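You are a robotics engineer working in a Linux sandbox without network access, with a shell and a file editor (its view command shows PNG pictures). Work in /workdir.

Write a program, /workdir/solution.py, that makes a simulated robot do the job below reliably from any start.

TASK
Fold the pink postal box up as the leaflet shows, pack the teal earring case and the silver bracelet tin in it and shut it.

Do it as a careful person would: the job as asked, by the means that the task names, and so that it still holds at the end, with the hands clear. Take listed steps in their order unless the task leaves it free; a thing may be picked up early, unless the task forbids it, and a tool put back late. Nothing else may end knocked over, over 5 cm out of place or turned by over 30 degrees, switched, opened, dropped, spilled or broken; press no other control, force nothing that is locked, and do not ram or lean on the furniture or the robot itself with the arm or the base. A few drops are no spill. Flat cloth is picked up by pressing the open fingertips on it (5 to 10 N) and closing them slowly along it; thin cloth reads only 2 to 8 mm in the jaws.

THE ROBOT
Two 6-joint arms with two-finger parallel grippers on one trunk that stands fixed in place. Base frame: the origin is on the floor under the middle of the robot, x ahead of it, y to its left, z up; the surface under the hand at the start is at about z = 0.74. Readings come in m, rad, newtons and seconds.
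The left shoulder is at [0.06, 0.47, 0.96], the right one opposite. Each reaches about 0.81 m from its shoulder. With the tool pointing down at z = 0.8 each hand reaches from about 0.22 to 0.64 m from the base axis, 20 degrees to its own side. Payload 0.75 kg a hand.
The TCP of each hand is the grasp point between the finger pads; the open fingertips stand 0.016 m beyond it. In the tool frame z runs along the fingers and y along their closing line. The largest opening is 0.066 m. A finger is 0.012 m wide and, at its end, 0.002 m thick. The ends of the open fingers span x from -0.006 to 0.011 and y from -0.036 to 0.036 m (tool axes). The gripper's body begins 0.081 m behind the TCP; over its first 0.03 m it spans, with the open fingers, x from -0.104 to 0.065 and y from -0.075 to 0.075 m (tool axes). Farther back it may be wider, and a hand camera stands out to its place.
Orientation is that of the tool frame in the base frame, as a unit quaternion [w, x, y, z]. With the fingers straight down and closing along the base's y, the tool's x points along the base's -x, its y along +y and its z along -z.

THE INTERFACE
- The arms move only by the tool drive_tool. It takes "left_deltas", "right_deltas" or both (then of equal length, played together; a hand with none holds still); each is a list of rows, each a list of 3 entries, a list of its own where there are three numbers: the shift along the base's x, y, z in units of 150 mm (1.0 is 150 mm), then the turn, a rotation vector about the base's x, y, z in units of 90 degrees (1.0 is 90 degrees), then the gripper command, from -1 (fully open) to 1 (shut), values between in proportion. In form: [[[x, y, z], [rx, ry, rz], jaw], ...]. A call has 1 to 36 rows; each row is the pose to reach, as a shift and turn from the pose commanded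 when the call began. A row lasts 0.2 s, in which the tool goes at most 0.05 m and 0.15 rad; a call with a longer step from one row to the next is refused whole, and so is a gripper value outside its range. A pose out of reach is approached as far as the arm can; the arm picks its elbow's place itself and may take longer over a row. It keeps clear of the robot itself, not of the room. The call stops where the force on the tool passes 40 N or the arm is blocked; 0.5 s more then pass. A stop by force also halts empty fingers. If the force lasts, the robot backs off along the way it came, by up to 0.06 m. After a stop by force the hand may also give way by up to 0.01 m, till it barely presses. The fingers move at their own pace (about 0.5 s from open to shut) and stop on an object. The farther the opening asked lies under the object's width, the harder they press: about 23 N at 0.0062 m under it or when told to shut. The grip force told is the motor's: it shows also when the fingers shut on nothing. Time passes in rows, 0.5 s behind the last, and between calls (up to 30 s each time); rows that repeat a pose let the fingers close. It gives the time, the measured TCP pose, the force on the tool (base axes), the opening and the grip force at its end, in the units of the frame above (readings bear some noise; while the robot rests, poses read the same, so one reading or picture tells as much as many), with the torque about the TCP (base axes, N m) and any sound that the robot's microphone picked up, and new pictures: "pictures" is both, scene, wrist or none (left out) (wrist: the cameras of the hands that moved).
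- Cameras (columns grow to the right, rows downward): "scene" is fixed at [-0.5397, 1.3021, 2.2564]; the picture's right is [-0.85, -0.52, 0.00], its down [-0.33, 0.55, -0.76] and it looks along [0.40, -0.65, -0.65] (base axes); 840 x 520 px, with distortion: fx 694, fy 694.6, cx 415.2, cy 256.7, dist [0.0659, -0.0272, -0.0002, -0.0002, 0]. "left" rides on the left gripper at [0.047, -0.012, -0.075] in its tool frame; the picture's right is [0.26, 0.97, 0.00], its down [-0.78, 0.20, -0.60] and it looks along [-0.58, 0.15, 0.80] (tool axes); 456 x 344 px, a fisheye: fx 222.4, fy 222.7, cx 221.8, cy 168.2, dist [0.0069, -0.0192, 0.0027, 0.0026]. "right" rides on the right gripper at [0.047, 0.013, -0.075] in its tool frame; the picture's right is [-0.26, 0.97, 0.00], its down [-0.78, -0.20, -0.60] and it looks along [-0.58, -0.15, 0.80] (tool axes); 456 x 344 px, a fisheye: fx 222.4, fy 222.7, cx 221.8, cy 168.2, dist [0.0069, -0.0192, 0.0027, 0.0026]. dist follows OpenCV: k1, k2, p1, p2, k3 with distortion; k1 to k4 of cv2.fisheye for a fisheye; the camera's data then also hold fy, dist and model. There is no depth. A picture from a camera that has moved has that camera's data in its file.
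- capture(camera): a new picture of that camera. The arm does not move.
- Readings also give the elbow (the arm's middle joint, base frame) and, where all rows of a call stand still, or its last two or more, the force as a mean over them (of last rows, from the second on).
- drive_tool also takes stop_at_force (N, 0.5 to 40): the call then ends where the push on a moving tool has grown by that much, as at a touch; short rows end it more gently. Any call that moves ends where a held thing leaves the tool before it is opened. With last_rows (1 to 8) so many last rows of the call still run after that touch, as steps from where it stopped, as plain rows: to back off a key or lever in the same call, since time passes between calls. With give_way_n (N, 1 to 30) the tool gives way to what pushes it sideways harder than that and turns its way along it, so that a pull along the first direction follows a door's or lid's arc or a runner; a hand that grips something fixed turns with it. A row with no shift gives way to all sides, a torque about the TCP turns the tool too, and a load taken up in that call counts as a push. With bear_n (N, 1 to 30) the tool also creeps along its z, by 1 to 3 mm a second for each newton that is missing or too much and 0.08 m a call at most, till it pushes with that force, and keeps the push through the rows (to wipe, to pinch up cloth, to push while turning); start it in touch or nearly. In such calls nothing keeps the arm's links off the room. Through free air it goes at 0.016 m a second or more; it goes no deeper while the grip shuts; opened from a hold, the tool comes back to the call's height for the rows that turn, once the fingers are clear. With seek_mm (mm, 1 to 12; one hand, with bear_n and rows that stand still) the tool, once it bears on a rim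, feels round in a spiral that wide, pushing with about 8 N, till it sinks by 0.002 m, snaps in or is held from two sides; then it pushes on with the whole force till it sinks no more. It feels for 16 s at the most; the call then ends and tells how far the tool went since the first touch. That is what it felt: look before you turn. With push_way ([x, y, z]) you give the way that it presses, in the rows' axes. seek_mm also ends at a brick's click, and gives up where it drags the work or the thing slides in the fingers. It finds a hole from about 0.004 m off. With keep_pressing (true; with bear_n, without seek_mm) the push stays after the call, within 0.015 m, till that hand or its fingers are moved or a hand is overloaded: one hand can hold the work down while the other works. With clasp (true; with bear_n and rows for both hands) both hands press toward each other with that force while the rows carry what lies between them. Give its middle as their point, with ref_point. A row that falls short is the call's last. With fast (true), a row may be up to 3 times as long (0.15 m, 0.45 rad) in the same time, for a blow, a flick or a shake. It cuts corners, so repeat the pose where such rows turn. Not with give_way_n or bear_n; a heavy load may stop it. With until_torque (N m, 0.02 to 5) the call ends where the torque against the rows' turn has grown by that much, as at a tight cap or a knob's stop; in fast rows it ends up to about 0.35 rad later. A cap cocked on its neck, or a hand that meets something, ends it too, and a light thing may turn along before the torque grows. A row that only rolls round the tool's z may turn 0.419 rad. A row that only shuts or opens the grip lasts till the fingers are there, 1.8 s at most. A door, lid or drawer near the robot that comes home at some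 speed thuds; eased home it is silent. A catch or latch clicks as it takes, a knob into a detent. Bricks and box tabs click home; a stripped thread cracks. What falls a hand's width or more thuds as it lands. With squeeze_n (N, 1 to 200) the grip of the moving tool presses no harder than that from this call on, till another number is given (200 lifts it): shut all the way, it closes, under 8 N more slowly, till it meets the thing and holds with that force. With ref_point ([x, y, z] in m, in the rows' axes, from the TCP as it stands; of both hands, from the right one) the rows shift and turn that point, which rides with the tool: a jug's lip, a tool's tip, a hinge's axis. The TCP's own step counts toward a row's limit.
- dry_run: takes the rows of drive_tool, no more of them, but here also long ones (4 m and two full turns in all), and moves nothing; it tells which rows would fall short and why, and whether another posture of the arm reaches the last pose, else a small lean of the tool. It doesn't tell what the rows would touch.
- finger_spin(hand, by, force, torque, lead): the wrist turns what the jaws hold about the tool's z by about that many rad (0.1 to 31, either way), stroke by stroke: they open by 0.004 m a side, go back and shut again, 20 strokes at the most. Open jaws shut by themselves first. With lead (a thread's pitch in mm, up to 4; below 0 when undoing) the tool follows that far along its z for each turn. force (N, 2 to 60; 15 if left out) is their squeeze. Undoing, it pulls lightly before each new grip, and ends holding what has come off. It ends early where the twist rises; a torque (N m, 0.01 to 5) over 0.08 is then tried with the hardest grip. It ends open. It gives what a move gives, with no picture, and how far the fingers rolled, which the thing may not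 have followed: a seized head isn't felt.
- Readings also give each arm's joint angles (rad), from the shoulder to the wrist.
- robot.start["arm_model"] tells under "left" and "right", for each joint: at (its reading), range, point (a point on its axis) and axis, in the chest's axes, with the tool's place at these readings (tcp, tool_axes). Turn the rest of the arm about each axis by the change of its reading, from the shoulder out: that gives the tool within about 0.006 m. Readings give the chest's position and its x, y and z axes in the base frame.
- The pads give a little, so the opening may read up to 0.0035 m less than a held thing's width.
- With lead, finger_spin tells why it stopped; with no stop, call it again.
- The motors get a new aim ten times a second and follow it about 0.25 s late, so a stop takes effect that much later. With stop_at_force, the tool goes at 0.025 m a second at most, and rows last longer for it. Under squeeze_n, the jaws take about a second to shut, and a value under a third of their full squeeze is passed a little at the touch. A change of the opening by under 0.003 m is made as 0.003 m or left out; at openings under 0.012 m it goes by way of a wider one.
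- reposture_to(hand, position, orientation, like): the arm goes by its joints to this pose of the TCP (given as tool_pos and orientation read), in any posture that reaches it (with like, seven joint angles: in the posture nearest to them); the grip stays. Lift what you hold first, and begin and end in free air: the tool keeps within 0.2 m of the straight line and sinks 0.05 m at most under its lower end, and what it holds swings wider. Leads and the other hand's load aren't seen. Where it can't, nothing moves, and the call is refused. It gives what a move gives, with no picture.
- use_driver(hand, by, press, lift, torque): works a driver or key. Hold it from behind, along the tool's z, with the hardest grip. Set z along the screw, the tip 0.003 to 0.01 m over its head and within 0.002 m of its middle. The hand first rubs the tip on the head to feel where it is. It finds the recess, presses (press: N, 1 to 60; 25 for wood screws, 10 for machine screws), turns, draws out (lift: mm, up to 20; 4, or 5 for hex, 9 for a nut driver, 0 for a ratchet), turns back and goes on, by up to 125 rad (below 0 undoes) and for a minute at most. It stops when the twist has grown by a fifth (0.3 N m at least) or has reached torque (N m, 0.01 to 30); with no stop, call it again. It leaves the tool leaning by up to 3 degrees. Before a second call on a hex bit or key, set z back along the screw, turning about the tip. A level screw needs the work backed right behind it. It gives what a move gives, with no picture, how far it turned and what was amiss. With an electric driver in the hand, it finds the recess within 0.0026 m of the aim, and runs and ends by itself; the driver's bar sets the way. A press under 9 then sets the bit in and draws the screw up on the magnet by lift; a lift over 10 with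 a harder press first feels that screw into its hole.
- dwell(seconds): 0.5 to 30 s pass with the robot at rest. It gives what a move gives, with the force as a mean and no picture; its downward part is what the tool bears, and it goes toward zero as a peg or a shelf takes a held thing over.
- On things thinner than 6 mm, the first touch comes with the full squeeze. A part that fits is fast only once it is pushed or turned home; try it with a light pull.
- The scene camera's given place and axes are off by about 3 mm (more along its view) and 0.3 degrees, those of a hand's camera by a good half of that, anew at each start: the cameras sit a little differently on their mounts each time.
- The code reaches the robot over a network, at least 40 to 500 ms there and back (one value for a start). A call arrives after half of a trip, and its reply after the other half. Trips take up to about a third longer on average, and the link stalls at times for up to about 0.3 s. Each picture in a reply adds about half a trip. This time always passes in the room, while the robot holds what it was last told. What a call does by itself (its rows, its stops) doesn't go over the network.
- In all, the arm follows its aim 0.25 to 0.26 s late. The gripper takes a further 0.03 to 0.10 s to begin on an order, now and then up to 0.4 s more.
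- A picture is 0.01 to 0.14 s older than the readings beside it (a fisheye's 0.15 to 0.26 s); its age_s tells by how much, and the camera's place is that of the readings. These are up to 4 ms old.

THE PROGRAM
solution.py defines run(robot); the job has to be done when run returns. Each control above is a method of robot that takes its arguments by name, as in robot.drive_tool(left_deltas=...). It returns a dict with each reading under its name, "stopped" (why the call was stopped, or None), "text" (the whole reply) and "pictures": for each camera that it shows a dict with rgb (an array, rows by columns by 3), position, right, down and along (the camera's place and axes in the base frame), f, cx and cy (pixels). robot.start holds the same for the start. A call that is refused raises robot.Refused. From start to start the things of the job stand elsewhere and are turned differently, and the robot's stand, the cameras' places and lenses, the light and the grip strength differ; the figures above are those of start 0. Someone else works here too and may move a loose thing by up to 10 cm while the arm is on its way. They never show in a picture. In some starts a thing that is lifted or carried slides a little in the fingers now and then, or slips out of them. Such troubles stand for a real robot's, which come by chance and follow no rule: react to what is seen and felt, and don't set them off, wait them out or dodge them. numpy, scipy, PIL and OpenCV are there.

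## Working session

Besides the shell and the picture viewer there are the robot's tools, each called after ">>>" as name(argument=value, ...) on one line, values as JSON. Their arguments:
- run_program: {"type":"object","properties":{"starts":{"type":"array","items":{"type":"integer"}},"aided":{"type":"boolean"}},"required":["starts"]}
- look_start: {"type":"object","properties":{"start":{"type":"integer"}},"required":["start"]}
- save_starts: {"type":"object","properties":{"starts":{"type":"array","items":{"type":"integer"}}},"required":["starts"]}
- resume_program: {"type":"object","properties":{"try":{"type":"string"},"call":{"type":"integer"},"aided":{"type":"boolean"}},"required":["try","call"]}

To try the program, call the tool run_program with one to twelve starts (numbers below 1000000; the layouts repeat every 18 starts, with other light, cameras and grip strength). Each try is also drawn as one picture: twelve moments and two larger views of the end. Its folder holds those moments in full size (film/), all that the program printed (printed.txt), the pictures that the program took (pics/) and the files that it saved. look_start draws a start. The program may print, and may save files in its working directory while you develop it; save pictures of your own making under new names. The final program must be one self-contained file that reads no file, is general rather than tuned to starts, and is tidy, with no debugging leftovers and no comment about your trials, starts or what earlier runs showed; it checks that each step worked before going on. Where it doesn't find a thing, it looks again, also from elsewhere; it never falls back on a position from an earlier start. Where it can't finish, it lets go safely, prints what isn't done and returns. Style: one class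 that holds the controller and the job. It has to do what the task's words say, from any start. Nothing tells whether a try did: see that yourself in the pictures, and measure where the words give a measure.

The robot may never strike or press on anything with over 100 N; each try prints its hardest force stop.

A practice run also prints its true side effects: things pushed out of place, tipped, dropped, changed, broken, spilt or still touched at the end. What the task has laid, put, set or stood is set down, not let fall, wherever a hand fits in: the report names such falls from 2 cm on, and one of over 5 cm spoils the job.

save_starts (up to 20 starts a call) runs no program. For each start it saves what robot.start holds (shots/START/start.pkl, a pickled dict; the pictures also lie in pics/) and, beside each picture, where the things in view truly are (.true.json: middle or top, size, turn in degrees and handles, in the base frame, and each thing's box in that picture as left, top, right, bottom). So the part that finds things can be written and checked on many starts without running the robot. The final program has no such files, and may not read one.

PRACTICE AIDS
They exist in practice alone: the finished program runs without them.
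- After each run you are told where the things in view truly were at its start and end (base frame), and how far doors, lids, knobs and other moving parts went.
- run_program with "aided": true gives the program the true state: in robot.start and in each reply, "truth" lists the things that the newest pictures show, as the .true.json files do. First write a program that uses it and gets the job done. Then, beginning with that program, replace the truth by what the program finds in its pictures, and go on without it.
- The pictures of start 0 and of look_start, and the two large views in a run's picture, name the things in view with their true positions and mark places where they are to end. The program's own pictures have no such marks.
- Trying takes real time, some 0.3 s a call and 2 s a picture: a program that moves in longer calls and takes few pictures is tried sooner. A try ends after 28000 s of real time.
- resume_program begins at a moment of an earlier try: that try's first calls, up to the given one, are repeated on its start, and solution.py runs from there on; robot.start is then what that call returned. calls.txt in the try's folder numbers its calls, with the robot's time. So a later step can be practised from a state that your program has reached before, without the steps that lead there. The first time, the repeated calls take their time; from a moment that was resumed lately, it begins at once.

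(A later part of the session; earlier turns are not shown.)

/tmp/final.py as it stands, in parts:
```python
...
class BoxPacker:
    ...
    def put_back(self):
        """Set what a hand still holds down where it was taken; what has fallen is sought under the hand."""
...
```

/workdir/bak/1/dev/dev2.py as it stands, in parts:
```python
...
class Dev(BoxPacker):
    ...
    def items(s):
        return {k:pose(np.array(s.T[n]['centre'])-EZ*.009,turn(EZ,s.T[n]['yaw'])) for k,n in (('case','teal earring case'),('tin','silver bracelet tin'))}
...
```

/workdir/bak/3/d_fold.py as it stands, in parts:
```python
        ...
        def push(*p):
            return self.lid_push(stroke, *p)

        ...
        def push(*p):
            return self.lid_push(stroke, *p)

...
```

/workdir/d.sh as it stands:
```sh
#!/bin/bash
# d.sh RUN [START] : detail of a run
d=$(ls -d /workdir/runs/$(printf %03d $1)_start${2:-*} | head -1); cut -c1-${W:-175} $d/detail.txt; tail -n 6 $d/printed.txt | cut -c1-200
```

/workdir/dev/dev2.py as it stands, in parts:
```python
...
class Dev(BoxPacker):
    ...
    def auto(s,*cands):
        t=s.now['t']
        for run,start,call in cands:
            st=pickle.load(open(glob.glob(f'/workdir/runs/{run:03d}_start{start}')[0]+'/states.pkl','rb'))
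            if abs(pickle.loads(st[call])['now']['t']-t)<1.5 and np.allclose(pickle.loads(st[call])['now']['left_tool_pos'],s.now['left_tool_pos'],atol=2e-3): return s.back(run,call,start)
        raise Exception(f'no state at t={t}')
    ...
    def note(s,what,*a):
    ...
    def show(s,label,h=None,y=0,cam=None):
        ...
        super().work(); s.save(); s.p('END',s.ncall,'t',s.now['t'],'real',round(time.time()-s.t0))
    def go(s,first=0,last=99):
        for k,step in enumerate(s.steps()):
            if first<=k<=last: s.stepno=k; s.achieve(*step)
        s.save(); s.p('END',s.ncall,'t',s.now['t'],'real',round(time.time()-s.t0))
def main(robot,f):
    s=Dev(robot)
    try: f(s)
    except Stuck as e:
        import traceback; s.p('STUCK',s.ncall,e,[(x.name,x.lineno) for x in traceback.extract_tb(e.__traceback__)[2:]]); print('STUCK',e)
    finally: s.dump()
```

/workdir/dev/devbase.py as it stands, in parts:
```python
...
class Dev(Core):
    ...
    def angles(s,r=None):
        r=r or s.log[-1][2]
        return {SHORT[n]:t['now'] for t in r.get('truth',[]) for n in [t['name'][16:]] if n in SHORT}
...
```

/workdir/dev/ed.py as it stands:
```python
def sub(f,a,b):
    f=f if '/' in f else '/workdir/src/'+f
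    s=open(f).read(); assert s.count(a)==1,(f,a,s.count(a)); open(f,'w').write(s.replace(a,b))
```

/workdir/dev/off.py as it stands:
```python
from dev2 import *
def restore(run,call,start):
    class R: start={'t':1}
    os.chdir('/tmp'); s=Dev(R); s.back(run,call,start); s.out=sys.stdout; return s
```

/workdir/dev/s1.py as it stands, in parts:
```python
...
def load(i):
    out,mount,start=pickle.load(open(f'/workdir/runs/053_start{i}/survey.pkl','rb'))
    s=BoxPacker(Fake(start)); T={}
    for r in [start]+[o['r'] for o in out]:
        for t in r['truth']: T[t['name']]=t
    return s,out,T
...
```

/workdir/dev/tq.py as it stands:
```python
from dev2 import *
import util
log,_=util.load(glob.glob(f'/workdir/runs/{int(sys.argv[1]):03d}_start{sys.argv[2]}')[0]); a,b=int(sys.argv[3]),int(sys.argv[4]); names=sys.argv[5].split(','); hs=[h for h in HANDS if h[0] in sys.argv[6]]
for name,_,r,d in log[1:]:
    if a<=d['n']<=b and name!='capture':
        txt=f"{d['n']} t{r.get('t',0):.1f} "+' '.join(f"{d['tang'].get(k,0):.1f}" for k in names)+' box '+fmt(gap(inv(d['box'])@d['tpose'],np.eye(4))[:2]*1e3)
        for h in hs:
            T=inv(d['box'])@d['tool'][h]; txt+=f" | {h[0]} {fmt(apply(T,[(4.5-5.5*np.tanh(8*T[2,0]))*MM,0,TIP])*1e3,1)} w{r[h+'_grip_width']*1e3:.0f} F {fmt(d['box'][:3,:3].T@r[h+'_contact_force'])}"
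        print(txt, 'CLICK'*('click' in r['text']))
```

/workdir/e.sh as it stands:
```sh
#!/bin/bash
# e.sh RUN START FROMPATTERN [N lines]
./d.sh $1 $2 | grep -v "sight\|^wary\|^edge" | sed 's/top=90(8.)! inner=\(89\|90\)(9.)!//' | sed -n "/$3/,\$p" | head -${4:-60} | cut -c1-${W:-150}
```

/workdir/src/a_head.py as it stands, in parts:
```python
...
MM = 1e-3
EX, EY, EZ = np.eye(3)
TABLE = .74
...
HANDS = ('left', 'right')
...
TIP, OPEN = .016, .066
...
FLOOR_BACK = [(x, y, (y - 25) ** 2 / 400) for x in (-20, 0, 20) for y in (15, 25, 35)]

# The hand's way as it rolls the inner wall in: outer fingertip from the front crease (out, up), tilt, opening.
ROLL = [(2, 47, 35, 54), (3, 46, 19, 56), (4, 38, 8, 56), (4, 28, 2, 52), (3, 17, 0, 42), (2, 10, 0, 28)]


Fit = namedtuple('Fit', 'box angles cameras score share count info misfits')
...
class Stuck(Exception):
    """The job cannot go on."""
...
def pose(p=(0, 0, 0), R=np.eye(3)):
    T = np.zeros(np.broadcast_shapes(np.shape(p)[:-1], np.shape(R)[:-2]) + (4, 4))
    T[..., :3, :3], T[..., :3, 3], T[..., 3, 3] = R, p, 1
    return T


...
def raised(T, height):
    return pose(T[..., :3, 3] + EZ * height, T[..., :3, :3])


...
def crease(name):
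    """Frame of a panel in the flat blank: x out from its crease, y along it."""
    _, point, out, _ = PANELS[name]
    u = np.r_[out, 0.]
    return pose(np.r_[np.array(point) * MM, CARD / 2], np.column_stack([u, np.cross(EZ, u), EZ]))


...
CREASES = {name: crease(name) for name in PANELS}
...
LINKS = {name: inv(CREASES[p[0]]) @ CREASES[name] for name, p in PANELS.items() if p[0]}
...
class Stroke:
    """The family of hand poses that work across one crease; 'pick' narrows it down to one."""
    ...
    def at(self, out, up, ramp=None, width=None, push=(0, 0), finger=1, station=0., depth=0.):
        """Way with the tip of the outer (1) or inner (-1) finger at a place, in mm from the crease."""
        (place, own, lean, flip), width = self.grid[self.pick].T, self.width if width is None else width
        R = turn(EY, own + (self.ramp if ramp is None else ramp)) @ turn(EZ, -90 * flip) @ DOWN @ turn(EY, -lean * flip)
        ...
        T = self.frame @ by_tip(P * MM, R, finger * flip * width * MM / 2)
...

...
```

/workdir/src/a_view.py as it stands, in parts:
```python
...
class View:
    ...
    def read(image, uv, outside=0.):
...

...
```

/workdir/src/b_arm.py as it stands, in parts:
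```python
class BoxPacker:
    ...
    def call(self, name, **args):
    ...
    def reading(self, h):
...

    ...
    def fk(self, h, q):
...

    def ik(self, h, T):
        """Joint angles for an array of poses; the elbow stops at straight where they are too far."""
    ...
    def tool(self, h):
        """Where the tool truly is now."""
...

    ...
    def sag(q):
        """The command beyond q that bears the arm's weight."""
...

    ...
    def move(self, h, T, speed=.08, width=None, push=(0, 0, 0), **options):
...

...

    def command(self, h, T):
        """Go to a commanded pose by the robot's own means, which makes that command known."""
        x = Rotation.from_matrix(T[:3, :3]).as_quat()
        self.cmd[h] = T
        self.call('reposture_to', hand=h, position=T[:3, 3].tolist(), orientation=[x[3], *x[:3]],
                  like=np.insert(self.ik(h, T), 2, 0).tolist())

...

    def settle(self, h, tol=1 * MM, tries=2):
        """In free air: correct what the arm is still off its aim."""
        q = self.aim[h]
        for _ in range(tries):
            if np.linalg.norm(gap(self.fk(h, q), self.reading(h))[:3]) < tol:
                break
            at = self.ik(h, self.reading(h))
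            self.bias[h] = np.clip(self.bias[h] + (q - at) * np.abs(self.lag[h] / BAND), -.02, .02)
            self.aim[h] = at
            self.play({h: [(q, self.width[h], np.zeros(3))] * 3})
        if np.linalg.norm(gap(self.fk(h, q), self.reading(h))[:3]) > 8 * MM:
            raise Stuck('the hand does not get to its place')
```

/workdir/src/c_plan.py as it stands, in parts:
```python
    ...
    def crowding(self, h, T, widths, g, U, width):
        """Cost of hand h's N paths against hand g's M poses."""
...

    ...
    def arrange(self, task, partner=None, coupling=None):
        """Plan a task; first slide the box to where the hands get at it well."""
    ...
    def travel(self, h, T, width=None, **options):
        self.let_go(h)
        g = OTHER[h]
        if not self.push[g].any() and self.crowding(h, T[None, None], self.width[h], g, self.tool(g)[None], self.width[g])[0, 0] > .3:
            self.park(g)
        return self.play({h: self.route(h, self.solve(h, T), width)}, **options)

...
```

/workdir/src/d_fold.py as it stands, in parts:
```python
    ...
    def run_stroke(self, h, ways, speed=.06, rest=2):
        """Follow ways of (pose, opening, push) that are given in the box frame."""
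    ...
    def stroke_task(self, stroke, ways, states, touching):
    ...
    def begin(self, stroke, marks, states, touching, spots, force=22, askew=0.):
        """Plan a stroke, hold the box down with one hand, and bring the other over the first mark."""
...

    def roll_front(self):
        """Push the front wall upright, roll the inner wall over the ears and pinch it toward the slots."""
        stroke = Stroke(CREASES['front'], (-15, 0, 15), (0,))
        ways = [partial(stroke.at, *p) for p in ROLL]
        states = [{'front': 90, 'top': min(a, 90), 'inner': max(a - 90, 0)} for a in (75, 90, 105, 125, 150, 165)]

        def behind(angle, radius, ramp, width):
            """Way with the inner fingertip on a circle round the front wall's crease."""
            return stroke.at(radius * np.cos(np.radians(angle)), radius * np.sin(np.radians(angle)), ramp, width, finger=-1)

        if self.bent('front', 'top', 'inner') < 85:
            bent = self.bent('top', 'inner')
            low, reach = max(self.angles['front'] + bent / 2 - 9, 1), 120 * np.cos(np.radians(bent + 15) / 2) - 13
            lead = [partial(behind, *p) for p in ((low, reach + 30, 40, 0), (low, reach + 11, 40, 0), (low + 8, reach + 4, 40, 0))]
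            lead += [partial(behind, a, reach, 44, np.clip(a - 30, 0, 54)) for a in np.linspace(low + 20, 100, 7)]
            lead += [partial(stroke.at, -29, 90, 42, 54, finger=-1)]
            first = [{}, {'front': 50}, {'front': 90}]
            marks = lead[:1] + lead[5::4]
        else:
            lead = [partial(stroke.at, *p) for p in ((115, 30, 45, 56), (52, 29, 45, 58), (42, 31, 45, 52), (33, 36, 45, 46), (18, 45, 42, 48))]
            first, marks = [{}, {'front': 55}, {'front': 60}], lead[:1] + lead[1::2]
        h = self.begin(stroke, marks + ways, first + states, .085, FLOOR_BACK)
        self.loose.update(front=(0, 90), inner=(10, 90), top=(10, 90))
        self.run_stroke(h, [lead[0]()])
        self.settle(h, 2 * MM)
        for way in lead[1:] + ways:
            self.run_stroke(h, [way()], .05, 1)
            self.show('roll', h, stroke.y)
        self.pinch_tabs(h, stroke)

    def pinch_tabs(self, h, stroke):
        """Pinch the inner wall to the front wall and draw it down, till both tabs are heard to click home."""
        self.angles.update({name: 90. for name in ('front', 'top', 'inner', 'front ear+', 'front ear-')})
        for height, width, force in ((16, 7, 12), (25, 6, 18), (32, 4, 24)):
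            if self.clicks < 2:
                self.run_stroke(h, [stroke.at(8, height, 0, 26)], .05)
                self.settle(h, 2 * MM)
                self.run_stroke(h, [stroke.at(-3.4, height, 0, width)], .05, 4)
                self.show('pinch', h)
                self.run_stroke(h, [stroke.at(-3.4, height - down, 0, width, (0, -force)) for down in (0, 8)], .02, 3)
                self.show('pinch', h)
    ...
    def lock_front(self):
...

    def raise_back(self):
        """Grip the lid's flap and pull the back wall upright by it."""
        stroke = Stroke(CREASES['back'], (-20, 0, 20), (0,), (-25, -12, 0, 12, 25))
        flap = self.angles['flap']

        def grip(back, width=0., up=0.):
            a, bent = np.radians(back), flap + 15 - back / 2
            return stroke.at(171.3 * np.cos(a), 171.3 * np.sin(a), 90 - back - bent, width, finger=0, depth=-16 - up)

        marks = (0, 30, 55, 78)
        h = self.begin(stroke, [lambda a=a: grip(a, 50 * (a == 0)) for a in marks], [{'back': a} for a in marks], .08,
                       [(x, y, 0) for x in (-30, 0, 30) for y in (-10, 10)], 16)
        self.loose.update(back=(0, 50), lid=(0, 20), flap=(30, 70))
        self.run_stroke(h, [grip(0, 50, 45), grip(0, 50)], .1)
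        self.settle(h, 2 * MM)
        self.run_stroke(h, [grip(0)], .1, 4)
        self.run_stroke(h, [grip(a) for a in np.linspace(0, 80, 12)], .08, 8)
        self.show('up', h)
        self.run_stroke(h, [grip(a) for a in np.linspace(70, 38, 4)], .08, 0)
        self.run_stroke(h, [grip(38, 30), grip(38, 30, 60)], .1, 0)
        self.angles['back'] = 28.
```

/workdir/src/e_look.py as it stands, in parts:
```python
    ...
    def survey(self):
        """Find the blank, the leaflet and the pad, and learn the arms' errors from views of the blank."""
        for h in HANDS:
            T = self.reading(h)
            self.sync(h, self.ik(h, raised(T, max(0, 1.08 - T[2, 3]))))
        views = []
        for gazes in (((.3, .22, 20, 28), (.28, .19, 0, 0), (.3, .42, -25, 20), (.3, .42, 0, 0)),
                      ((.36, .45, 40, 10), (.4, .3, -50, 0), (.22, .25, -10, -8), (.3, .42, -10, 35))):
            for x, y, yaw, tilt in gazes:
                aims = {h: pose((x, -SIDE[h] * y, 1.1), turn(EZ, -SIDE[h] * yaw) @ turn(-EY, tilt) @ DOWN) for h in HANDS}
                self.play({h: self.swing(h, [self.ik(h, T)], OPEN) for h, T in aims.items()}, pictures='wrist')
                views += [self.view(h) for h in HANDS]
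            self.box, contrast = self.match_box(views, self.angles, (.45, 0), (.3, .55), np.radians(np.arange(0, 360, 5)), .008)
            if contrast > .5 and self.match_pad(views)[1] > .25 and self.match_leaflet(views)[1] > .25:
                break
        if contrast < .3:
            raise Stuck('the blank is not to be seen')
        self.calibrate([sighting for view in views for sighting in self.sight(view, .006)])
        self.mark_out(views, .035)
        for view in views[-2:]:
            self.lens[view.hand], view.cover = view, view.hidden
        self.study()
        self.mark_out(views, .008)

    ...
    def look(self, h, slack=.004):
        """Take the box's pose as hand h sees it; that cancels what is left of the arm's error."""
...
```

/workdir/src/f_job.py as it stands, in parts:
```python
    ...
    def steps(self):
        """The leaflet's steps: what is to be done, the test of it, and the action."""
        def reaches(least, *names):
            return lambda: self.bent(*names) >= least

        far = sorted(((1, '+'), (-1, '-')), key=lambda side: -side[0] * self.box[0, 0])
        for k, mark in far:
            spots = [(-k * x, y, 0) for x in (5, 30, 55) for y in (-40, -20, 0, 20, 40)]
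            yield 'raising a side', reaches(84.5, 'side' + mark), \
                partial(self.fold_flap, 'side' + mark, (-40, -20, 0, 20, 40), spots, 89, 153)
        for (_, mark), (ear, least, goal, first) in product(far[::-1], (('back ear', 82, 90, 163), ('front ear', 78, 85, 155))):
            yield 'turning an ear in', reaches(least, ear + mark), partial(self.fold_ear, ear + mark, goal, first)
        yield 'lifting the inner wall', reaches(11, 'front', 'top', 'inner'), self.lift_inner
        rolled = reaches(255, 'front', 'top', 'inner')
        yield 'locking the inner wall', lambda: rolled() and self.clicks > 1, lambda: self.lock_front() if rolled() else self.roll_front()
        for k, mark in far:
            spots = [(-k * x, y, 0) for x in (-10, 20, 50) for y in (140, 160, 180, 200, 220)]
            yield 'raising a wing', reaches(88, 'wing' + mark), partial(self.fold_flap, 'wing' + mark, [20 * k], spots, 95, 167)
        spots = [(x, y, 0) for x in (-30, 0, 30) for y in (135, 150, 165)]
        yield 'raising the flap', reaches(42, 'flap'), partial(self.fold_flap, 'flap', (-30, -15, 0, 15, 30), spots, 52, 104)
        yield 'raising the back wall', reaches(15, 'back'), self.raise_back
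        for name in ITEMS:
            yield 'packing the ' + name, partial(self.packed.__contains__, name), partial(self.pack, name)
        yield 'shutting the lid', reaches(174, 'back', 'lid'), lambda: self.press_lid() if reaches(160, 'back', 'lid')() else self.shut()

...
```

```bash
cd /workdir; cat > /tmp/e2.py <<'EOF'
from ed import sub
sub('b_arm.py','''                for h in HANDS:
                    self.command(h, tracks[h][min(row, len(tracks[h])) - 1][0] if h in tracks else before[h])
''','''                self.command({**before, **{h: rows[min(row, len(rows)) - 1][0] for h, rows in tracks.items()}})
''')
s=open('/workdir/src/b_arm.py').read()
a=s.index('    def command('); b=s.index('    def settle(')
s=s[:a]+'''    def command(self, poses):
        """Go to commanded poses by the robot's own means, which makes those commands known; a stop voids both hands'."""
        self.cmd.update(poses)
        for _ in range(4):
            replies = [self.call('reposture_to', hand=h, position=T[:3, 3].tolist(), like=np.insert(self.ik(h, T), 2, 0).tolist(),
                                 orientation=np.roll(Rotation.from_matrix(T[:3, :3]).as_quat(), 1).tolist()) for h, T in poses.items()]
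            if not any(reply['stopped'] for reply in replies):
                return
            poses = self.cmd
        raise Stuck('the arms keep stopping')

    def sync(self, postures):
        for h, q in postures.items():
            self.aim[h], self.lag[h], self.bias[h], self.push[h] = q, np.zeros(6), np.zeros(6), np.zeros(3)
        self.command({h: self.fk(h, q + self.sag(q)) for h, q in postures.items()})

'''+s[b:]
open('/workdir/src/b_arm.py','w').write(s)
sub('e_look.py','''        for h in HANDS:
            T = self.reading(h)
            self.sync(h, self.ik(h, raised(T, max(0, 1.08 - T[2, 3]))))
''','''        self.sync({h: self.ik(h, raised(T, max(0, 1.08 - T[2, 3]))) for h in HANDS for T in [self.reading(h)]})
''')
sub('f_job.py','''        for h in HANDS:
            self.held[h] = False
            self.sync(h, self.ik(h, self.reading(h)))
        for h in sorted(HANDS, key=lambda h: -self.tool(h)[2, 3]):
            T = self.tool(h)
            if self.load and self.load.hand == h:
                self.put_back()
            elif T[2, 3] < TABLE + .2:
                width = max(self.now[h + '_grip_width'], .015)
''','''        self.sync({h: self.ik(h, self.reading(h)) for h in HANDS})
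        for h in sorted(HANDS, key=lambda h: not self.held[h]):
            if self.held[h]:
                self.move(h, self.tool(h), push=-12 * EZ)
        for h in sorted(HANDS, key=self.held.get):
            T, self.held[h] = self.tool(h), False
            if self.load and self.load.hand == h:
                self.put_back()
            elif T[2, 3] < TABLE + .2:
                width = min(self.now[h + '_grip_width'] * 1.5 + .012, OPEN)
''')
sub('f_job.py',"""        for h in sorted(HANDS, key=lambda h: not self.held[h]):
            if self.held[h]:
                self.move(h, self.tool(h), push=-12 * EZ)
""","""        for h in filter(self.held.get, HANDS):
            self.move(h, self.tool(h), push=-12 * EZ)
""")
sub('c_plan.py',"self.crowding(h, T[None, None], self.width[h], g,","self.crowding(h, raised(T, np.array([[0], [-.07]]))[None], self.width[h], g,")

s=open('/workdir/src/d_fold.py').read()
a=s.index('    def roll_front('); b=s.index('    def raise_back(')
s=s[:a]+'''    def roll_front(self):
        """Push the front wall upright, roll the inner wall over the ears and pinch it to the slots."""
        stroke = Stroke(CREASES['front'], (-15, 0, 15), (0,))

        def behind(angle, radius, ramp, width):
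            """Way with the inner fingertip on a circle round the front wall's crease."""
            return stroke.at(radius * np.cos(np.radians(angle)), radius * np.sin(np.radians(angle)), ramp, width, finger=-1)

        if self.bent('front', 'top', 'inner') < 85:
            bent = self.bent('top', 'inner')
            low, reach = max(self.angles['front'] + bent / 2 - 9, 1), 120 * np.cos(np.radians(bent + 15) / 2) - 13
            lead = [partial(behind, *p) for p in ((low, reach + 30, 40, 0), (low, reach + 11, 40, 0), (low + 8, reach + 4, 40, 0))]
            lead += [partial(behind, a, reach, 44, np.clip(a - 30, 0, 54)) for a in np.linspace(low + 20, 100, 7)]
            lead += [partial(stroke.at, -29, 90, 42, 54, finger=-1)]
            states, marks = [{}, {'front': 50}, {'front': 90}], lead[:1] + lead[5::4]
        else:
            lead = [partial(stroke.at, *p) for p in ((115, 30, 45, 56), (52, 29, 45, 58), (42, 31, 45, 52), (33, 36, 45, 46), (18, 45, 42, 48))]
            states, marks = [{}, {'front': 55}, {'front': 60}], lead[:1] + lead[1::2]
        roll = [partial(stroke.at, *p) for p in ((2, 47, 35, 54), (2, 48, 35, 39), (2, 52, 38, 26), (2, 43, 36, 25, (0, -6)),
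                                                 (2, 35, 35, 25, (0, -8)), (2, 24, 18, 28), (2, 8, 0, 28))]
        states += [{'front': 90, 'top': top, 'inner': inner} for top, inner in ((25, 45), (45, 45), (90, 45), (90, 70))]
        h = self.begin(stroke, marks + roll[::2], states, .085, FLOOR_BACK)
        self.loose.update(front=(0, 90), inner=(10, 90), top=(10, 90))
        self.run_stroke(h, [lead[0]()])
        self.settle(h, 2 * MM)
        for way in lead[1:] + roll:
            self.run_stroke(h, [way()], .05, 1)
            self.show('roll', h, stroke.y)
        self.angles.update({name: 90. for name in ('front', 'top', 'inner', 'front ear+', 'front ear-')})
        for way in (stroke.at(-3.4, 15, 0, 7, (0, 3)), stroke.at(-3.4, 15, 0, 4), stroke.at(-3.4, 15, 0, 8), stroke.at(-3.4, 10, 0, 8, (0, -8))):
            self.run_stroke(h, [way], .03, 4)
            self.show('pinch', h)
        self.run_stroke(h, [stroke.at(*p) for p in ((4, 10, 0, 28), (4, 28, 2, 52), (6, 46, 19, 60), (30, 50, 40, 66), (70, 60, 40, 66), (90, 110, 30, 66))], .07, 0)
        self.note_lock()

    def note_lock(self):
        """Both tabs click as they go home; from then on the walls stand square."""
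        if self.clicks > 1:
            self.locked = {name: 89.6 for name in LINKS if name.startswith(('front', 'top', 'inner', 'side'))}
            self.loose = {}
            self.angles.update(self.locked)

    def press_tabs(self):
        """Press on the wall's top, with the shut fingertips across it, till the tabs under it click home."""
        stroke = Stroke(pose((0, -54 * MM, 0)), (0,), (0, 15, -15, 30, -30, 42, -42), (0,))
        stroke.costs, stroke.width = (stroke.grid[:, 1] / 40) ** 2, 0.
        task = self.stroke_task(stroke, [stroke.at(0, up) for up in (130, 60)], [{}, {}], .03)
        plan = self.arrange(task)
        h, stroke.pick = plan.hand, task.picks[plan.path]
        self.note('press', h, stroke.grid[stroke.pick])
        self.travel(h, self.box @ stroke.at(0, 130)[0], OPEN, pictures='wrist')
        self.look(h)
        self.run_stroke(h, [stroke.at(0, 90), stroke.at(0, 70)])
        self.settle(h)
        for force in (12, 20, 27, 33):
            if self.clicks < 2:
                self.run_stroke(h, [stroke.at(0, 62, push=(0, -force))], .02, 6)
                self.show('pinch', h)
        self.run_stroke(h, [stroke.at(0, 66), stroke.at(0, 130)], rest=0)
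        self.note_lock()

'''+s[b:]
open('/workdir/src/d_fold.py','w').write(s)
sub('a_head.py',"""
# The hand's way as it rolls the inner wall in: outer fingertip from the front crease (out, up), tilt, opening.
ROLL = [(2, 47, 35, 54), (3, 46, 19, 56), (4, 38, 8, 56), (4, 28, 2, 52), (3, 17, 0, 42), (2, 10, 0, 28)]
""","")
sub('f_job.py',"lambda: rolled() and self.clicks > 1, lambda: self.lock_front() if rolled() else self.roll_front()","lambda: bool(self.locked), lambda: self.press_tabs() if rolled() else self.roll_front()")
EOF
PYTHONPATH=dev python3 /tmp/e2.py; grep -n "self.sync\|self.command" src/*; cd dev; python3 -c "
from off import *
s=restore(71,235,2)
st=Stroke(pose((0, -54 * MM, 0)), (0,), (0, 15, -15, 30, -30, 42, -42), (0,)); st.width=0.
print(st.at(0,62)[0][:3])
print(raised(np.eye(4), np.array([[0], [-.07]])).shape)"
```

```text
src/b_arm.py:138:                self.command({**before, **{h: rows[min(row, len(rows)) - 1][0] for h, rows in tracks.items()}})
src/b_arm.py:191:        self.command({h: self.fk(h, q + self.sag(q)) for h, q in postures.items()})
src/e_look.py:43:        self.sync({h: self.ik(h, raised(T, max(0, 1.08 - T[2, 3]))) for h in HANDS for T in [self.reading(h)]})
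src/f_job.py:6:        self.sync({h: self.ik(h, self.reading(h)) for h in HANDS})
[[[-0.     1.     0.     0.   ]
  [ 1.     0.     0.    -0.058]
  [ 0.     0.    -1.     0.078]
  [ 0.     0.     0.     1.   ]]

 [[-0.    -1.     0.     0.   ]
  [-1.     0.     0.    -0.05 ]
  [ 0.     0.    -1.     0.078]
  [ 0.     0.     0.     1.   ]]

 [[-0.     0.966 -0.259  0.004]
  [ 1.     0.     0.    -0.058]
  [ 0.    -0.259 -0.966  0.077]
  [ 0.     0.     0.     1.   ]]]
(2, 4, 4)
```

>>> resume_program(try="071_start2", call=235, aided=true)

```text
start 2: the program ran to its end; ended at 1023 s after 173 calls; force stops 1, the hardest at 44 N; side effects: none; picture: runs/074_start2/film.png
truly, at the start (base frame, m): pink postal box middle [0.432, 0.089, 0.741], turned -164.0 degrees; teal earring case middle [0.324, -0.427, 0.757], turned -34.0 degrees; pink postal box inside top [0.432, 0.087, 0.743], turned -164.0 degrees; silver bracelet tin middle [0.381, -0.358, 0.757], turned -40.0 degrees; pink postal box right side middle [0.321, 0.057, 0.741], turned to -0.0 degrees (shut 90.0, open 0.0); pink postal box right back ear middle [0.345, -0.027, 0.741], turned to 0.0 degrees (shut 90.0, open 0.0); grey order pad middle [0.353, -0.392, 0.744], turned -40.0 degrees; pink postal box right front ear middle [0.297, 0.141, 0.741], turned to -0.0 degrees (shut 90.0, open 0.0); pink postal box right lid wing middle [0.382, -0.112, 0.741], turned to 0.0 degrees (shut 90.0, open 0.0); pink postal box back wall middle [0.457, 0.001, 0.741], turned to -0.0 degrees (shut 90.0, open 0.0); pink postal box front wall middle [0.407, 0.176, 0.741], turned to -0.0 degrees (shut 90.0, open 0.0); pink postal box lid middle [0.48, -0.081, 0.741], turned to -0.0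 degrees (shut 90.0, open 0.0); pink postal box wall top middle [0.398, 0.207, 0.741], turned to -0.0 degrees (shut 90.0, open 0.0); pink postal box lid flap middle [0.503, -0.158, 0.741], turned to -0.0 degrees (shut 90.0, open 0.0); pink postal box inner wall middle [0.389, 0.238, 0.741], turned to -0.0 degrees (shut 90.0, open 0.0); pink postal box left side middle [0.543, 0.121, 0.741], turned to -0.0 degrees (shut 90.0, open 0.0)
truly, at the end (base frame, m): pink postal box middle [0.388, 0.059, 0.741], turned -176.0 degrees; teal earring case middle [0.324, -0.427, 0.757], turned -34.0 degrees; pink postal box inside top [0.388, 0.057, 0.743], turned -176.0 degrees; silver bracelet tin middle [0.381, -0.358, 0.757], turned -40.0 degrees; pink postal box inner wall middle [0.383, 0.129, 0.805], turned to 64.8 degrees (shut 90.0, open 0.0); pink postal box wall top middle [0.381, 0.156, 0.791], turned to 41.1 degrees (shut 90.0, open 0.0); pink postal box right back ear middle [0.334, -0.004, 0.772], turned to 89.2 degrees (shut 90.0, open 0.0); pink postal box left back ear middle [0.451, 0.005, 0.772], turned to 89.2 degrees (shut 90.0, open 0.0); pink postal box front wall middle [0.382, 0.138, 0.765], turned to 52.1 degrees (shut 90.0, open 0.0); pink postal box right side middle [0.3, 0.052, 0.771], turned to 86.0 degrees (shut 90.0, open 0.0); pink postal box left side middle [0.476, 0.066, 0.771], turned to 86.5 degrees (shut 90.0, open 0.0); pink postal box right front ear middle [0.325, 0.113, 0.772], turned to 88.8 degrees (shut 90.0, open 0.0); pink postal box back wall middle [0.395, -0.031, 0.742], turned to 0.0 degrees (shut 90.0, open 0.0); pink postal box left front ear middle [0.442, 0.122, 0.772], turned to 89.5 degrees (shut 90.0, open 0.0);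 pink postal box lid middle [0.402, -0.117, 0.742], turned to -0.0 degrees (shut 90.0, open 0.0); pink postal box right lid wing middle [0.299, -0.127, 0.742], turned to 0.1 degrees (shut 90.0, open 0.0)
truly, parts that move: pink postal box right side turns from 90 (shut) to 0 (open) degrees: -0 at the start, -0 to 90.2 on the way, 86 at the end; pink postal box right back ear turns from 90 (shut) to 0 (open) degrees: 0 at the start, 0 to 91.5 on the way, 89.2 at the end; pink postal box right front ear turns from 90 (shut) to 0 (open) degrees: -0 at the start, -0 to 131.7 on the way, 88.8 at the end; pink postal box right lid wing turns from 90 (shut) to 0 (open) degrees: 0 at the start, 0 to 0.1 on the way, 0.1 at the end; pink postal box back wall turns from 90 (shut) to 0 (open) degrees: -0 at the start, -0 to 0.8 on the way, 0 at the end; pink postal box front wall turns from 90 (shut) to 0 (open) degrees: -0 at the start, -0.1 to 91.5 on the way, 52.1 at the end; pink postal box lid turns from 90 (shut) to 0 (open) degrees: -0 at the start, -0.2 to -0 on the way, -0 at the end; pink postal box wall top turns from 90 (shut) to 0 (open) degrees: -0 at the start, -0 to 89.9 on the way, 41.1 at the end
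locking the inner wall: stopped in row 3 (left hand): the force on the tool passed its limit at 44 N (the readings are from after the stop); the commanded pose is now the measured one
STUCK locking the inner wall did not work
```

```bash
cd /workdir; ./e.sh 74 2 "locking" 30 | grep -v "^ *look\|stroke"; cd dev; python3 tq.py 74 2 274 296 front,top,inner,'front ear+','front ear-','side+','side-' l | cut -c1-120
```

```text
== locking the inner wall #258 t=745 real=27
plan left 2.4 at 0.39,0.06,184
  inspect #293  sh 0.82 n 428 err -4,1,0,-0.7 front=53(52) top=54(44)! inner=54(64)!
== locking the inner wall #293 t=807 real=62
plan left 1.9 at 0.39,0.06,183
  inspect #322  sh 0.71 n 455 err -2,1,0,-0.2 front=52(51) top=54(42)! inner=54(65)!
== locking the inner wall #322 t=865 real=96
plan left 1.9 at 0.39,0.06,183
   >> 339 stopped in row 3 (left hand): the force on the tool passed its limit at 44 N (the readings are from after the stop); the commanded pose is n
RECOVER 339 None []
  inspect #348  sh 0.85 n 481 err -3,1,0,-0.7 front=54(52) top=51(39)! inner=51(65)!
== locking the inner wall #348 t=918 real=124
plan left 1.7 at 0.39,0.06,184
   >> 366 stopped in row 3 (left hand): the held thing left the tool; the commanded pose is now the measured one
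   >> 367 stopped (left hand): the held thing left the tool; the commanded pose is now the measured one
  inspect #381  sh 0.80 n 446 err -3,1,0,-0.8 front=51(52) top=51(40)! inner=51(65)! eF+=93(89)
== locking the inner wall #381 t=972 real=156
plan left 2.7 at 0.39,0.06,184
274 t776.1 67.7 24.2 19.2 87.3 89.8 87.3 83.0 box 1,-1 | l -17.9,-88.5,84.5 w54 F 8,-5,3 
275 t777.5 82.3 22.0 17.8 88.8 89.8 87.3 83.0 box 1,-1 | l -18.3,-64.9,83.9 w54 F 6,-6,3 
276 t778.6 90.4 23.8 18.9 90.0 91.8 87.3 83.0 box 1,-1 | l -18.0,-52.6,75.9 w54 F 7,-5,4 
277 t779.8 90.5 38.5 25.7 90.1 93.6 87.3 83.0 box 1,-1 | l -18.3,-44.1,66.0 w54 F 8,-8,4 
278 t780.8 90.5 38.5 24.1 92.3 93.5 87.1 83.0 box 1,-1 | l -18.6,-47.1,66.7 w39 F -9,6,2 
279 t781.7 90.5 33.7 20.1 92.4 92.9 87.0 83.0 box 1,-1 | l -18.6,-52.1,68.2 w26 F -9,5,1 
280 t783.2 90.5 62.1 25.1 92.4 97.4 87.1 84.2 box 1,-1 | l -19.4,-51.4,55.7 w26 F 4,-3,13 
281 t784.1 90.5 65.1 31.3 92.7 97.4 87.2 85.3 box 1,-1 | l -19.6,-51.1,53.2 w26 F 9,-8,21 
282 t786.0 90.4 74.4 61.3 91.7 93.1 88.2 87.8 box 1,-1 | l -20.9,-49.0,39.3 w28 F 4,-4,7 
283 t787.6 88.9 89.9 68.2 89.5 89.9 89.0 89.1 box 1,-1 | l -18.1,-48.7,15.4 w27 F 8,-9,6 
284 t789.4 90.0 69.4 110.6 89.6 89.6 89.1 89.2 box 1,-1 | l -17.7,-57.0,18.6 w8 F 11,-9,-5 
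285 t790.9 90.0 69.7 110.4 89.6 89.6 89.1 89.3 box 1,-1 | l -17.7,-57.3,17.8 w8 F 1,-0,-3 
286 t792.5 90.0 70.0 110.1 89.6 89.6 89.1 89.4 box 1,-1 | l -17.6,-57.4,16.9 w8 F -2,0,-2 
287 t794.0 90.3 70.0 110.0 89.9 89.9 89.1 89.4 box 1,-1 | l -17.8,-57.3,16.9 w8 F -2,-1,15 
288 t798.0 89.9 69.3 109.3 89.6 89.6 89.1 89.4 box 1,-1 | l -16.5,-124.0,128.0 w66 F 1,-0,-5 
289 t800.2 51.5 44.5 64.5 88.4 88.6 87.8 86.5 box 3,-2 | l -17.2,-123.9,128.5 w66 F 0,-0,-4 
290 t805.0 51.5 44.5 64.5 88.4 88.6 87.8 86.5 box 3,-2 | l -17.3,-123.2,129.9 w66 F -1,-0,-2 
291 t807.4 51.5 44.5 64.5 88.4 88.6 87.8 86.5 box 3,-2 | l -52.4,-103.6,152.8 w66 F 0,1,0 
294 t815.4 51.5 44.5 64.5 88.4 88.6 87.8 86.5 box 4,-1 | l -49.9,-103.1,153.4 w66 F -1,-0,-0 
295 t817.4 51.5 44.5 64.5 88.4 88.6 87.8 86.5 box 3,-2 | l -51.4,-104.9,152.6 w66 F -0,1,-0 
296 t818.6 51.5 44.5 64.5 88.4 88.6 87.8 86.5 box 3,-2 | l -51.4,-105.0,152.7 w66 F -1,1,-1 
```

```bash
cd /workdir/dev; python3 tq.py 74 2 300 319 front,top,inner,'front ear+','front ear-','side+','side-' l | cut -c1-120;  python3 tq.py 74 2 332 340 front,top,inner,'front ear+','front ear-','side+','side-' l | cut -c1-120; python3 tq.py 74 2 264 274 front,top,inner l | cut -c1-120; ../e.sh 74 2 x 1; head -9 ../runs/074_start2/detail.txt | cut -c1-120
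```

```text
300 t826.4 51.3 44.5 64.4 88.4 88.6 87.8 86.4 box 3,1 | l -12.2,-157.1,50.1 w56 F 0,0,-1 
301 t827.6 51.3 44.5 64.4 88.4 88.6 87.8 86.4 box 3,1 | l -17.3,-156.4,51.6 w56 F -5,1,-2 
302 t829.8 51.3 44.5 64.4 88.4 88.6 87.8 86.4 box 3,1 | l -16.0,-92.8,53.0 w59 F 7,-4,4 
303 t831.3 51.3 44.5 64.4 88.4 88.6 87.8 86.4 box 3,1 | l -15.5,-84.9,52.9 w52 F 7,-3,3 
304 t832.2 51.3 44.5 64.4 88.4 88.6 87.8 86.4 box 3,1 | l -16.4,-78.4,54.4 w46 F 9,-5,3 
305 t833.4 64.7 44.5 64.4 88.4 88.6 87.8 86.4 box 3,1 | l -13.5,-63.1,62.0 w49 F 2,-1,-5 
306 t834.8 83.7 44.5 64.4 89.0 88.9 87.8 86.4 box 3,2 | l -16.9,-43.8,64.5 w52 F 8,-6,3 
307 t836.2 79.9 44.5 64.3 89.0 88.9 87.8 86.4 box 3,2 | l -15.6,-52.1,59.9 w39 F -8,5,-5 
308 t837.2 81.7 44.5 64.3 89.2 89.1 87.8 86.4 box 3,2 | l -14.8,-56.7,60.8 w27 F -9,4,-5 
309 t838.1 80.2 52.5 70.9 88.9 88.9 89.4 89.4 box 3,1 | l -15.9,-56.3,48.6 w27 F 5,-5,5 
310 t839.6 84.8 42.7 93.8 89.3 89.3 89.6 89.5 box 3,2 | l -15.9,-53.1,42.7 w26 F 4,-2,8 
311 t841.5 86.8 57.1 88.7 89.4 89.4 89.6 89.3 box 3,1 | l -15.1,-48.5,34.0 w27 F 8,-4,3 
312 t843.1 88.5 67.3 93.5 89.5 89.5 89.6 89.0 box 3,1 | l -15.1,-46.7,12.7 w27 F 11,-8,3 
313 t844.8 90.0 69.0 111.0 89.6 89.6 89.5 88.3 box 3,2 | l -15.5,-54.5,12.4 w8 F -3,4,-3 
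314 t846.4 90.0 69.1 110.9 89.6 89.6 89.5 88.3 box 3,2 | l -15.4,-54.7,12.1 w8 F -10,10,-1 
315 t848.0 90.0 69.2 110.8 89.6 89.6 89.5 88.3 box 3,2 | l -15.4,-54.6,12.2 w8 F -8,8,-1 
316 t849.5 90.0 69.4 110.7 89.6 89.6 89.5 88.3 box 3,2 | l -15.6,-54.6,11.9 w8 F -1,1,10 
317 t853.5 51.5 42.1 64.9 89.4 88.1 89.5 86.4 box 3,2 | l -14.6,-122.6,129.4 w64 F 0,-1,-4 
318 t855.7 51.0 42.1 64.9 89.3 88.1 89.5 86.4 box 4,3 | l -15.0,-122.7,130.2 w64 F 0,0,-4 
319 t861.5 51.0 42.1 64.9 89.3 88.1 89.5 86.4 box 4,3 | l -15.4,-122.2,131.4 w64 F -0,1,-3 
332 t891.7 67.2 41.2 61.1 89.3 90.5 89.7 79.0 box 1,1 | l 12.9,-61.5,62.5 w47 F 1,-2,-6 
333 t893.0 80.6 38.0 58.2 89.3 99.2 89.7 79.0 box 1,1 | l 12.0,-45.0,64.7 w54 F 6,-8,2 
334 t894.0 82.8 35.1 56.0 89.4 90.2 89.7 79.1 box 1,1 | l 13.2,-49.8,61.9 w39 F -5,2,-2 
335 t895.0 82.1 34.4 55.8 89.4 90.0 89.7 79.1 box 1,1 | l 14.5,-56.2,61.7 w26 F -6,3,-6 
336 t896.4 86.3 31.6 64.1 89.4 100.0 89.7 79.8 box 1,1 | l 14.1,-51.5,56.7 w26 F 4,-4,13 
337 t897.4 90.5 29.3 66.4 91.8 106.2 89.6 81.0 box 1,1 | l 13.6,-47.4,55.1 w27 F 10,-9,23 
338 t899.3 91.5 26.2 72.8 131.7 107.6 89.0 82.6 box 0,2 | l 9.5,-42.3,54.4 w32 F 6,-10,27 
339 t900.4 90.7 32.6 68.0 101.6 107.6 89.5 83.7 box 0,2 | l 8.6,-39.5,54.2 w38 F -5,8,3 
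340 t901.2 90.5 30.6 71.2 94.8 107.0 89.6 84.0 box 0,3 | l 8.7,-40.0,54.4 w34 F 1,-2,0 
264 t761.1 0.1 9.6 7.6 box 2,-3 | l 64.8,-361.0,326.8 w66 F -0,-0,-0 
265 t764.1 0.1 9.6 7.6 box 2,-3 | l -15.2,-193.8,72.9 w0 F -1,1,-1 
266 t766.4 0.1 9.6 7.6 box 1,-1 | l -14.1,-193.6,4.5 w0 F 2,-0,0 
267 t767.5 -0.1 8.7 7.8 box 1,-1 | l -14.4,-178.2,2.8 w0 F 7,-7,5 
268 t768.7 -0.0 17.2 14.5 box 1,-1 | l -15.3,-172.3,17.4 w0 F 1,-4,-5 
269 t770.0 6.5 21.6 17.7 box 1,-1 | l -15.0,-162.1,36.3 w0 F -6,-0,-5 
270 t771.4 16.1 24.7 20.0 box 1,-1 | l -15.2,-150.2,56.8 w3 F 1,-1,-6 
271 t772.6 27.1 25.7 20.6 box 1,-1 | l -15.6,-139.0,68.5 w17 F 2,-2,-5 
272 t773.8 39.0 25.4 21.1 box 1,-1 | l -16.1,-125.1,77.8 w30 F -0,-1,-7 
273 t774.9 54.9 24.2 19.2 box 1,-1 | l -16.4,-108.0,84.0 w44 F 7,-5,3 
274 t776.1 67.7 24.2 19.2 box 1,-1 | l -17.9,-88.5,84.5 w54 F 8,-5,3 
== lifting the inner wall #235 t=688 real=0
plan left 0.1 at 0.39,0.06,184
  stroke -8,10,0,1 hold -9,26 z -0.1,-0.1,-1.0
  look #237 r sh 0.80 n 109 err -3,3,-0,-0.5 
  look #242 l sh 0.70 n 41 err -4,1,-0,-0.8 
edge #247 [-1.3  0.6] 9
    lift  #249 box -4,-1,-0,-0.3 top=32 inner=28 eF-=90 | l -12.5,-151.9,52.7 F 4,-11,3 w66
  look #251 l sh 0.64 n 34 err -3,0,-1,-0.8 top=8(10) inner=8(8)
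  inspect #258  sh 0.84 n 463 err -3,2,0,-0.3 top=8(10) inner=8(8)../e.sh: line 3: ./d.sh: No such file or directory
```

```bash
cd /workdir; cat > /tmp/e3.py <<'EOF'
from ed import sub
sub('d_fold.py','''        for way in (stroke.at(-3.4, 15, 0, 7, (0, 3)), stroke.at(-3.4, 15, 0, 4), stroke.at(-3.4, 15, 0, 8), stroke.at(-3.4, 10, 0, 8, (0, -8))):
            self.run_stroke(h, [way], .03, 4)
            self.show('pinch', h)
''','''        self.run_stroke(h, [stroke.at(-3.4, 15, 0, 7, (0, 3))], .03, 4)
        self.show('pinch', h)
        self.run_stroke(h, [stroke.at(-3.4, 15, 0, 12), stroke.at(-3.4, 30, 0, 12), stroke.at(-3.4, 30, 0, 4)], .05, 4)
        self.show('pinch', h)
        self.bear_down(h, stroke.at(-3.4, 28, 0, 4))
''')
sub('d_fold.py','''    def note_lock(self):''','''    def bear_down(self, h, way):
        """Push down harder and harder, till the tabs click or the force nears the arm's limit; then ease off."""
        for force in range(12, 41, 4):
            self.run_stroke(h, [(*way[:2], -force * EZ)], .02, 3)
            self.show('pinch', h)
            if self.clicks > 1 or np.linalg.norm(self.now[h + '_contact_force']) > 31:
                break
        self.run_stroke(h, [way], .05, 1)

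    def note_lock(self):''')
sub('d_fold.py','''        for force in (12, 20, 27, 33):
            if self.clicks < 2:
                self.run_stroke(h, [stroke.at(0, 62, push=(0, -force))], .02, 6)
                self.show('pinch', h)
        self.run_stroke(h, [stroke.at(0, 66), stroke.at(0, 130)], rest=0)
''','''        self.bear_down(h, stroke.at(0, 62))
        self.run_stroke(h, [stroke.at(0, 130)], rest=0)
''')
sub('d_fold.py',"((4, 10, 0, 28), (4, 28, 2, 52), (6, 46, 19, 60),","((4, 26, 0, 28), (4, 32, 2, 52), (6, 46, 19, 60),")
EOF
PYTHONPATH=dev python3 /tmp/e3.py; cat > solution.py <<'EOF'
import sys; sys.path.insert(0,'/workdir/dev')
from dev2 import *
def job(s):
    s.quiet=('lift','pinch'); s.auto((71,0,217),(71,10,217),(71,2,235),(71,4,196))
    s.achieve=partial(s.achieve,tries=2); s.go(6,7)
def run(robot): main(robot,job)
EOF
cd dev; python3 -c "
from off import *"
```

```text
(no output)
```

>>> resume_program(try="071_start2", call=235, aided=true)

```text
start 2: the program crashed; ended at 688 s after 0 calls; force stops 0; side effects: none; picture: runs/075_start2/film.png
truly, at the start (base frame, m): pink postal box middle [0.432, 0.089, 0.741], turned -164.0 degrees; teal earring case middle [0.324, -0.427, 0.757], turned -34.0 degrees; pink postal box inside top [0.432, 0.087, 0.743], turned -164.0 degrees; silver bracelet tin middle [0.381, -0.358, 0.757], turned -40.0 degrees; pink postal box right side middle [0.321, 0.057, 0.741], turned to -0.0 degrees (shut 90.0, open 0.0); pink postal box right back ear middle [0.345, -0.027, 0.741], turned to 0.0 degrees (shut 90.0, open 0.0); grey order pad middle [0.353, -0.392, 0.744], turned -40.0 degrees; pink postal box right front ear middle [0.297, 0.141, 0.741], turned to -0.0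 degrees (shut 90.0, open 0.0); pink postal box right lid wing middle [0.382, -0.112, 0.741], turned to 0.0 degrees (shut 90.0, open 0.0); pink postal box back wall middle [0.457, 0.001, 0.741], turned to -0.0 degrees (shut 90.0, open 0.0); pink postal box front wall middle [0.407, 0.176, 0.741], turned to -0.0 degrees (shut 90.0, open 0.0); pink postal box lid middle [0.48, -0.081, 0.741], turned to -0.0 degrees (shut 90.0, open 0.0); pink postal box wall top middle [0.398, 0.207, 0.741], turned to -0.0 degrees (shut 90.0, open 0.0); pink postal box lid flap middle [0.503, -0.158, 0.741], turned to -0.0 degrees (shut 90.0, open 0.0); pink postal box inner wall middle [0.389, 0.238, 0.741], turned to -0.0 degrees (shut 90.0, open 0.0); pink postal box left side middle [0.543, 0.121, 0.741], turned to -0.0 degrees (shut 90.0, open 0.0)
truly, at the end (base frame, m): pink postal box middle [0.386, 0.061, 0.741], turned -175.0 degrees; teal earring case middle [0.324, -0.427, 0.757], turned -34.0 degrees; pink postal box inside top [0.386, 0.059, 0.743], turned -175.0 degrees; silver bracelet tin middle [0.381, -0.358, 0.757], turned -40.0 degrees; pink postal box right back ear middle [0.333, -0.002, 0.771], turned to 88.9 degrees (shut 90.0, open 0.0); pink postal box back wall middle [0.393, -0.03, 0.741], turned to 0.0 degrees (shut 90.0, open 0.0); pink postal box left back ear middle [0.451, 0.008, 0.774], turned to 89.6 degrees (shut 90.0, open 0.0); pink postal box right side middle [0.299, 0.054, 0.771], turned to 88.8 degrees (shut 90.0, open 0.0); pink postal box left front ear middle [0.441, 0.124, 0.774], turned to 90.0 degrees (shut 90.0, open 0.0); pink postal box lid middle [0.401, -0.115, 0.742], turned to 0.0 degrees (shut 90.0, open 0.0); pink postal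 box left side middle [0.475, 0.068, 0.77], turned to 83.3 degrees (shut 90.0, open 0.0); pink postal box right front ear middle [0.323, 0.115, 0.771], turned to 87.3 degrees (shut 90.0, open 0.0); pink postal box right lid wing middle [0.299, -0.126, 0.742], turned to 0.1 degrees (shut 90.0, open 0.0); pink postal box front wall middle [0.378, 0.151, 0.742], turned to 0.1 degrees (shut 90.0, open 0.0); pink postal box wall top middle [0.375, 0.184, 0.742], turned to -0.0 degrees (shut 90.0, open 0.0); pink postal box inner wall middle [0.373, 0.215, 0.742], turned to -0.0 degrees (shut 90.0, open 0.0)
truly, parts that move: pink postal box right side turns from 90 (shut) to 0 (open) degrees: -0 at the start, -0 to 88.8 on the way, 88.8 at the end; pink postal box right back ear turns from 90 (shut) to 0 (open) degrees: 0 at the start, 0 to 88.9 on the way, 88.9 at the end; pink postal box right front ear turns from 90 (shut) to 0 (open) degrees: -0 at the start, -0 to 87.3 on the way, 87.3 at the end; pink postal box right lid wing turns from 90 (shut) to 0 (open) degrees: 0 at the start, 0 to 0.1 on the way, 0.1 at the end; pink postal box back wall turns from 90 (shut) to 0 (open) degrees: -0 at the start, -0 to -0 on the way, 0 at the end; pink postal box front wall turns from 90 (shut) to 0 (open) degrees: -0 at the start, -0 to 0.1 on the way, 0.1 at the end; pink postal box lid turns from 90 (shut) to 0 (open) degrees: -0 at the start, -0 to -0 on the way, 0 at the end; pink postal box wall top turns from 90 (shut) to 0 (open) degrees: -0 at the start, -0 to -0 on the way, -0 at the end
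Traceback (most recent call last):
  File "solution.py", line 6, in run
    def run(robot): main(robot,job)
                    ~~~~^^^^^^^^^^^
  File "/workdir/dev/dev2.py", line 108, in main
    try: f(s)
         ~^^^
  File "solution.py", line 5, in job
    s.achieve=partial(s.achieve,tries=2); s.go(6,7)
                                          ~~~~^^^^^
  File "/workdir/dev/dev2.py", line 104, in go
    if first<=k<=last: s.stepno=k; s.achieve(*step)
                                   ~~~~~~~~~^^^^^^^
  File "/tmp/_all_8406.py", line 1579, in achieve
    self.note('step', what)
    ~~~~~~~~~^^^^^^^^^^^^^^
  File "/workdir/dev/dev2.py", line 68, in note
    if what=='step': s.save(); s.p(f'== {a[0]} {n} t={s.now["t"]:.0f} real={time.time()-s.t0:.0f}')
                     ~~~~~~^^
  File "/workdir/dev/dev2.py", line 42, in save
    s.states[s.ncall]=pickle.dumps({k:v for k,v in s.__dict__.items() if k not in('robot','log','states','sightings','lens','out','fits','t0')})
                      ~~~~~~~~~~~~^^^^^^^^^^^^^^^^^^^^^^^^^^^^^^^^^^^^^^^^^^^^^^^^^^^^^^^^^^^^^^^^^^^^^^^^^^^^^^^^^^^^^^^^^^^^^^^^^^^^^^^^^^^^^^
TypeError: cannot pickle 'TextIOWrapper' instances
```

```bash
cd /workdir; sed -i 's/def go(s,first=0,last=99):/def go(s,first=0,last=99,tries=5):/; s/s.stepno=k; s.achieve(\*step)/s.stepno=k; s.achieve(*step,tries=tries)/' dev/dev2.py; sed -i 's/s.achieve=partial(s.achieve,tries=2); s.go(6,7)/s.go(6,7,2)/' solution.py; cat solution.py; grep -n "def go" -A2 dev/dev2.py
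```

```text
import sys; sys.path.insert(0,'/workdir/dev')
from dev2 import *
def job(s):
    s.quiet=('lift','pinch'); s.auto((71,0,217),(71,10,217),(71,2,235),(71,4,196))
    s.go(6,7,2)
def run(robot): main(robot,job)
102:    def go(s,first=0,last=99,tries=5):
103-        for k,step in enumerate(s.steps()):
104-            if first<=k<=last: s.stepno=k; s.achieve(*step,tries=tries)
```

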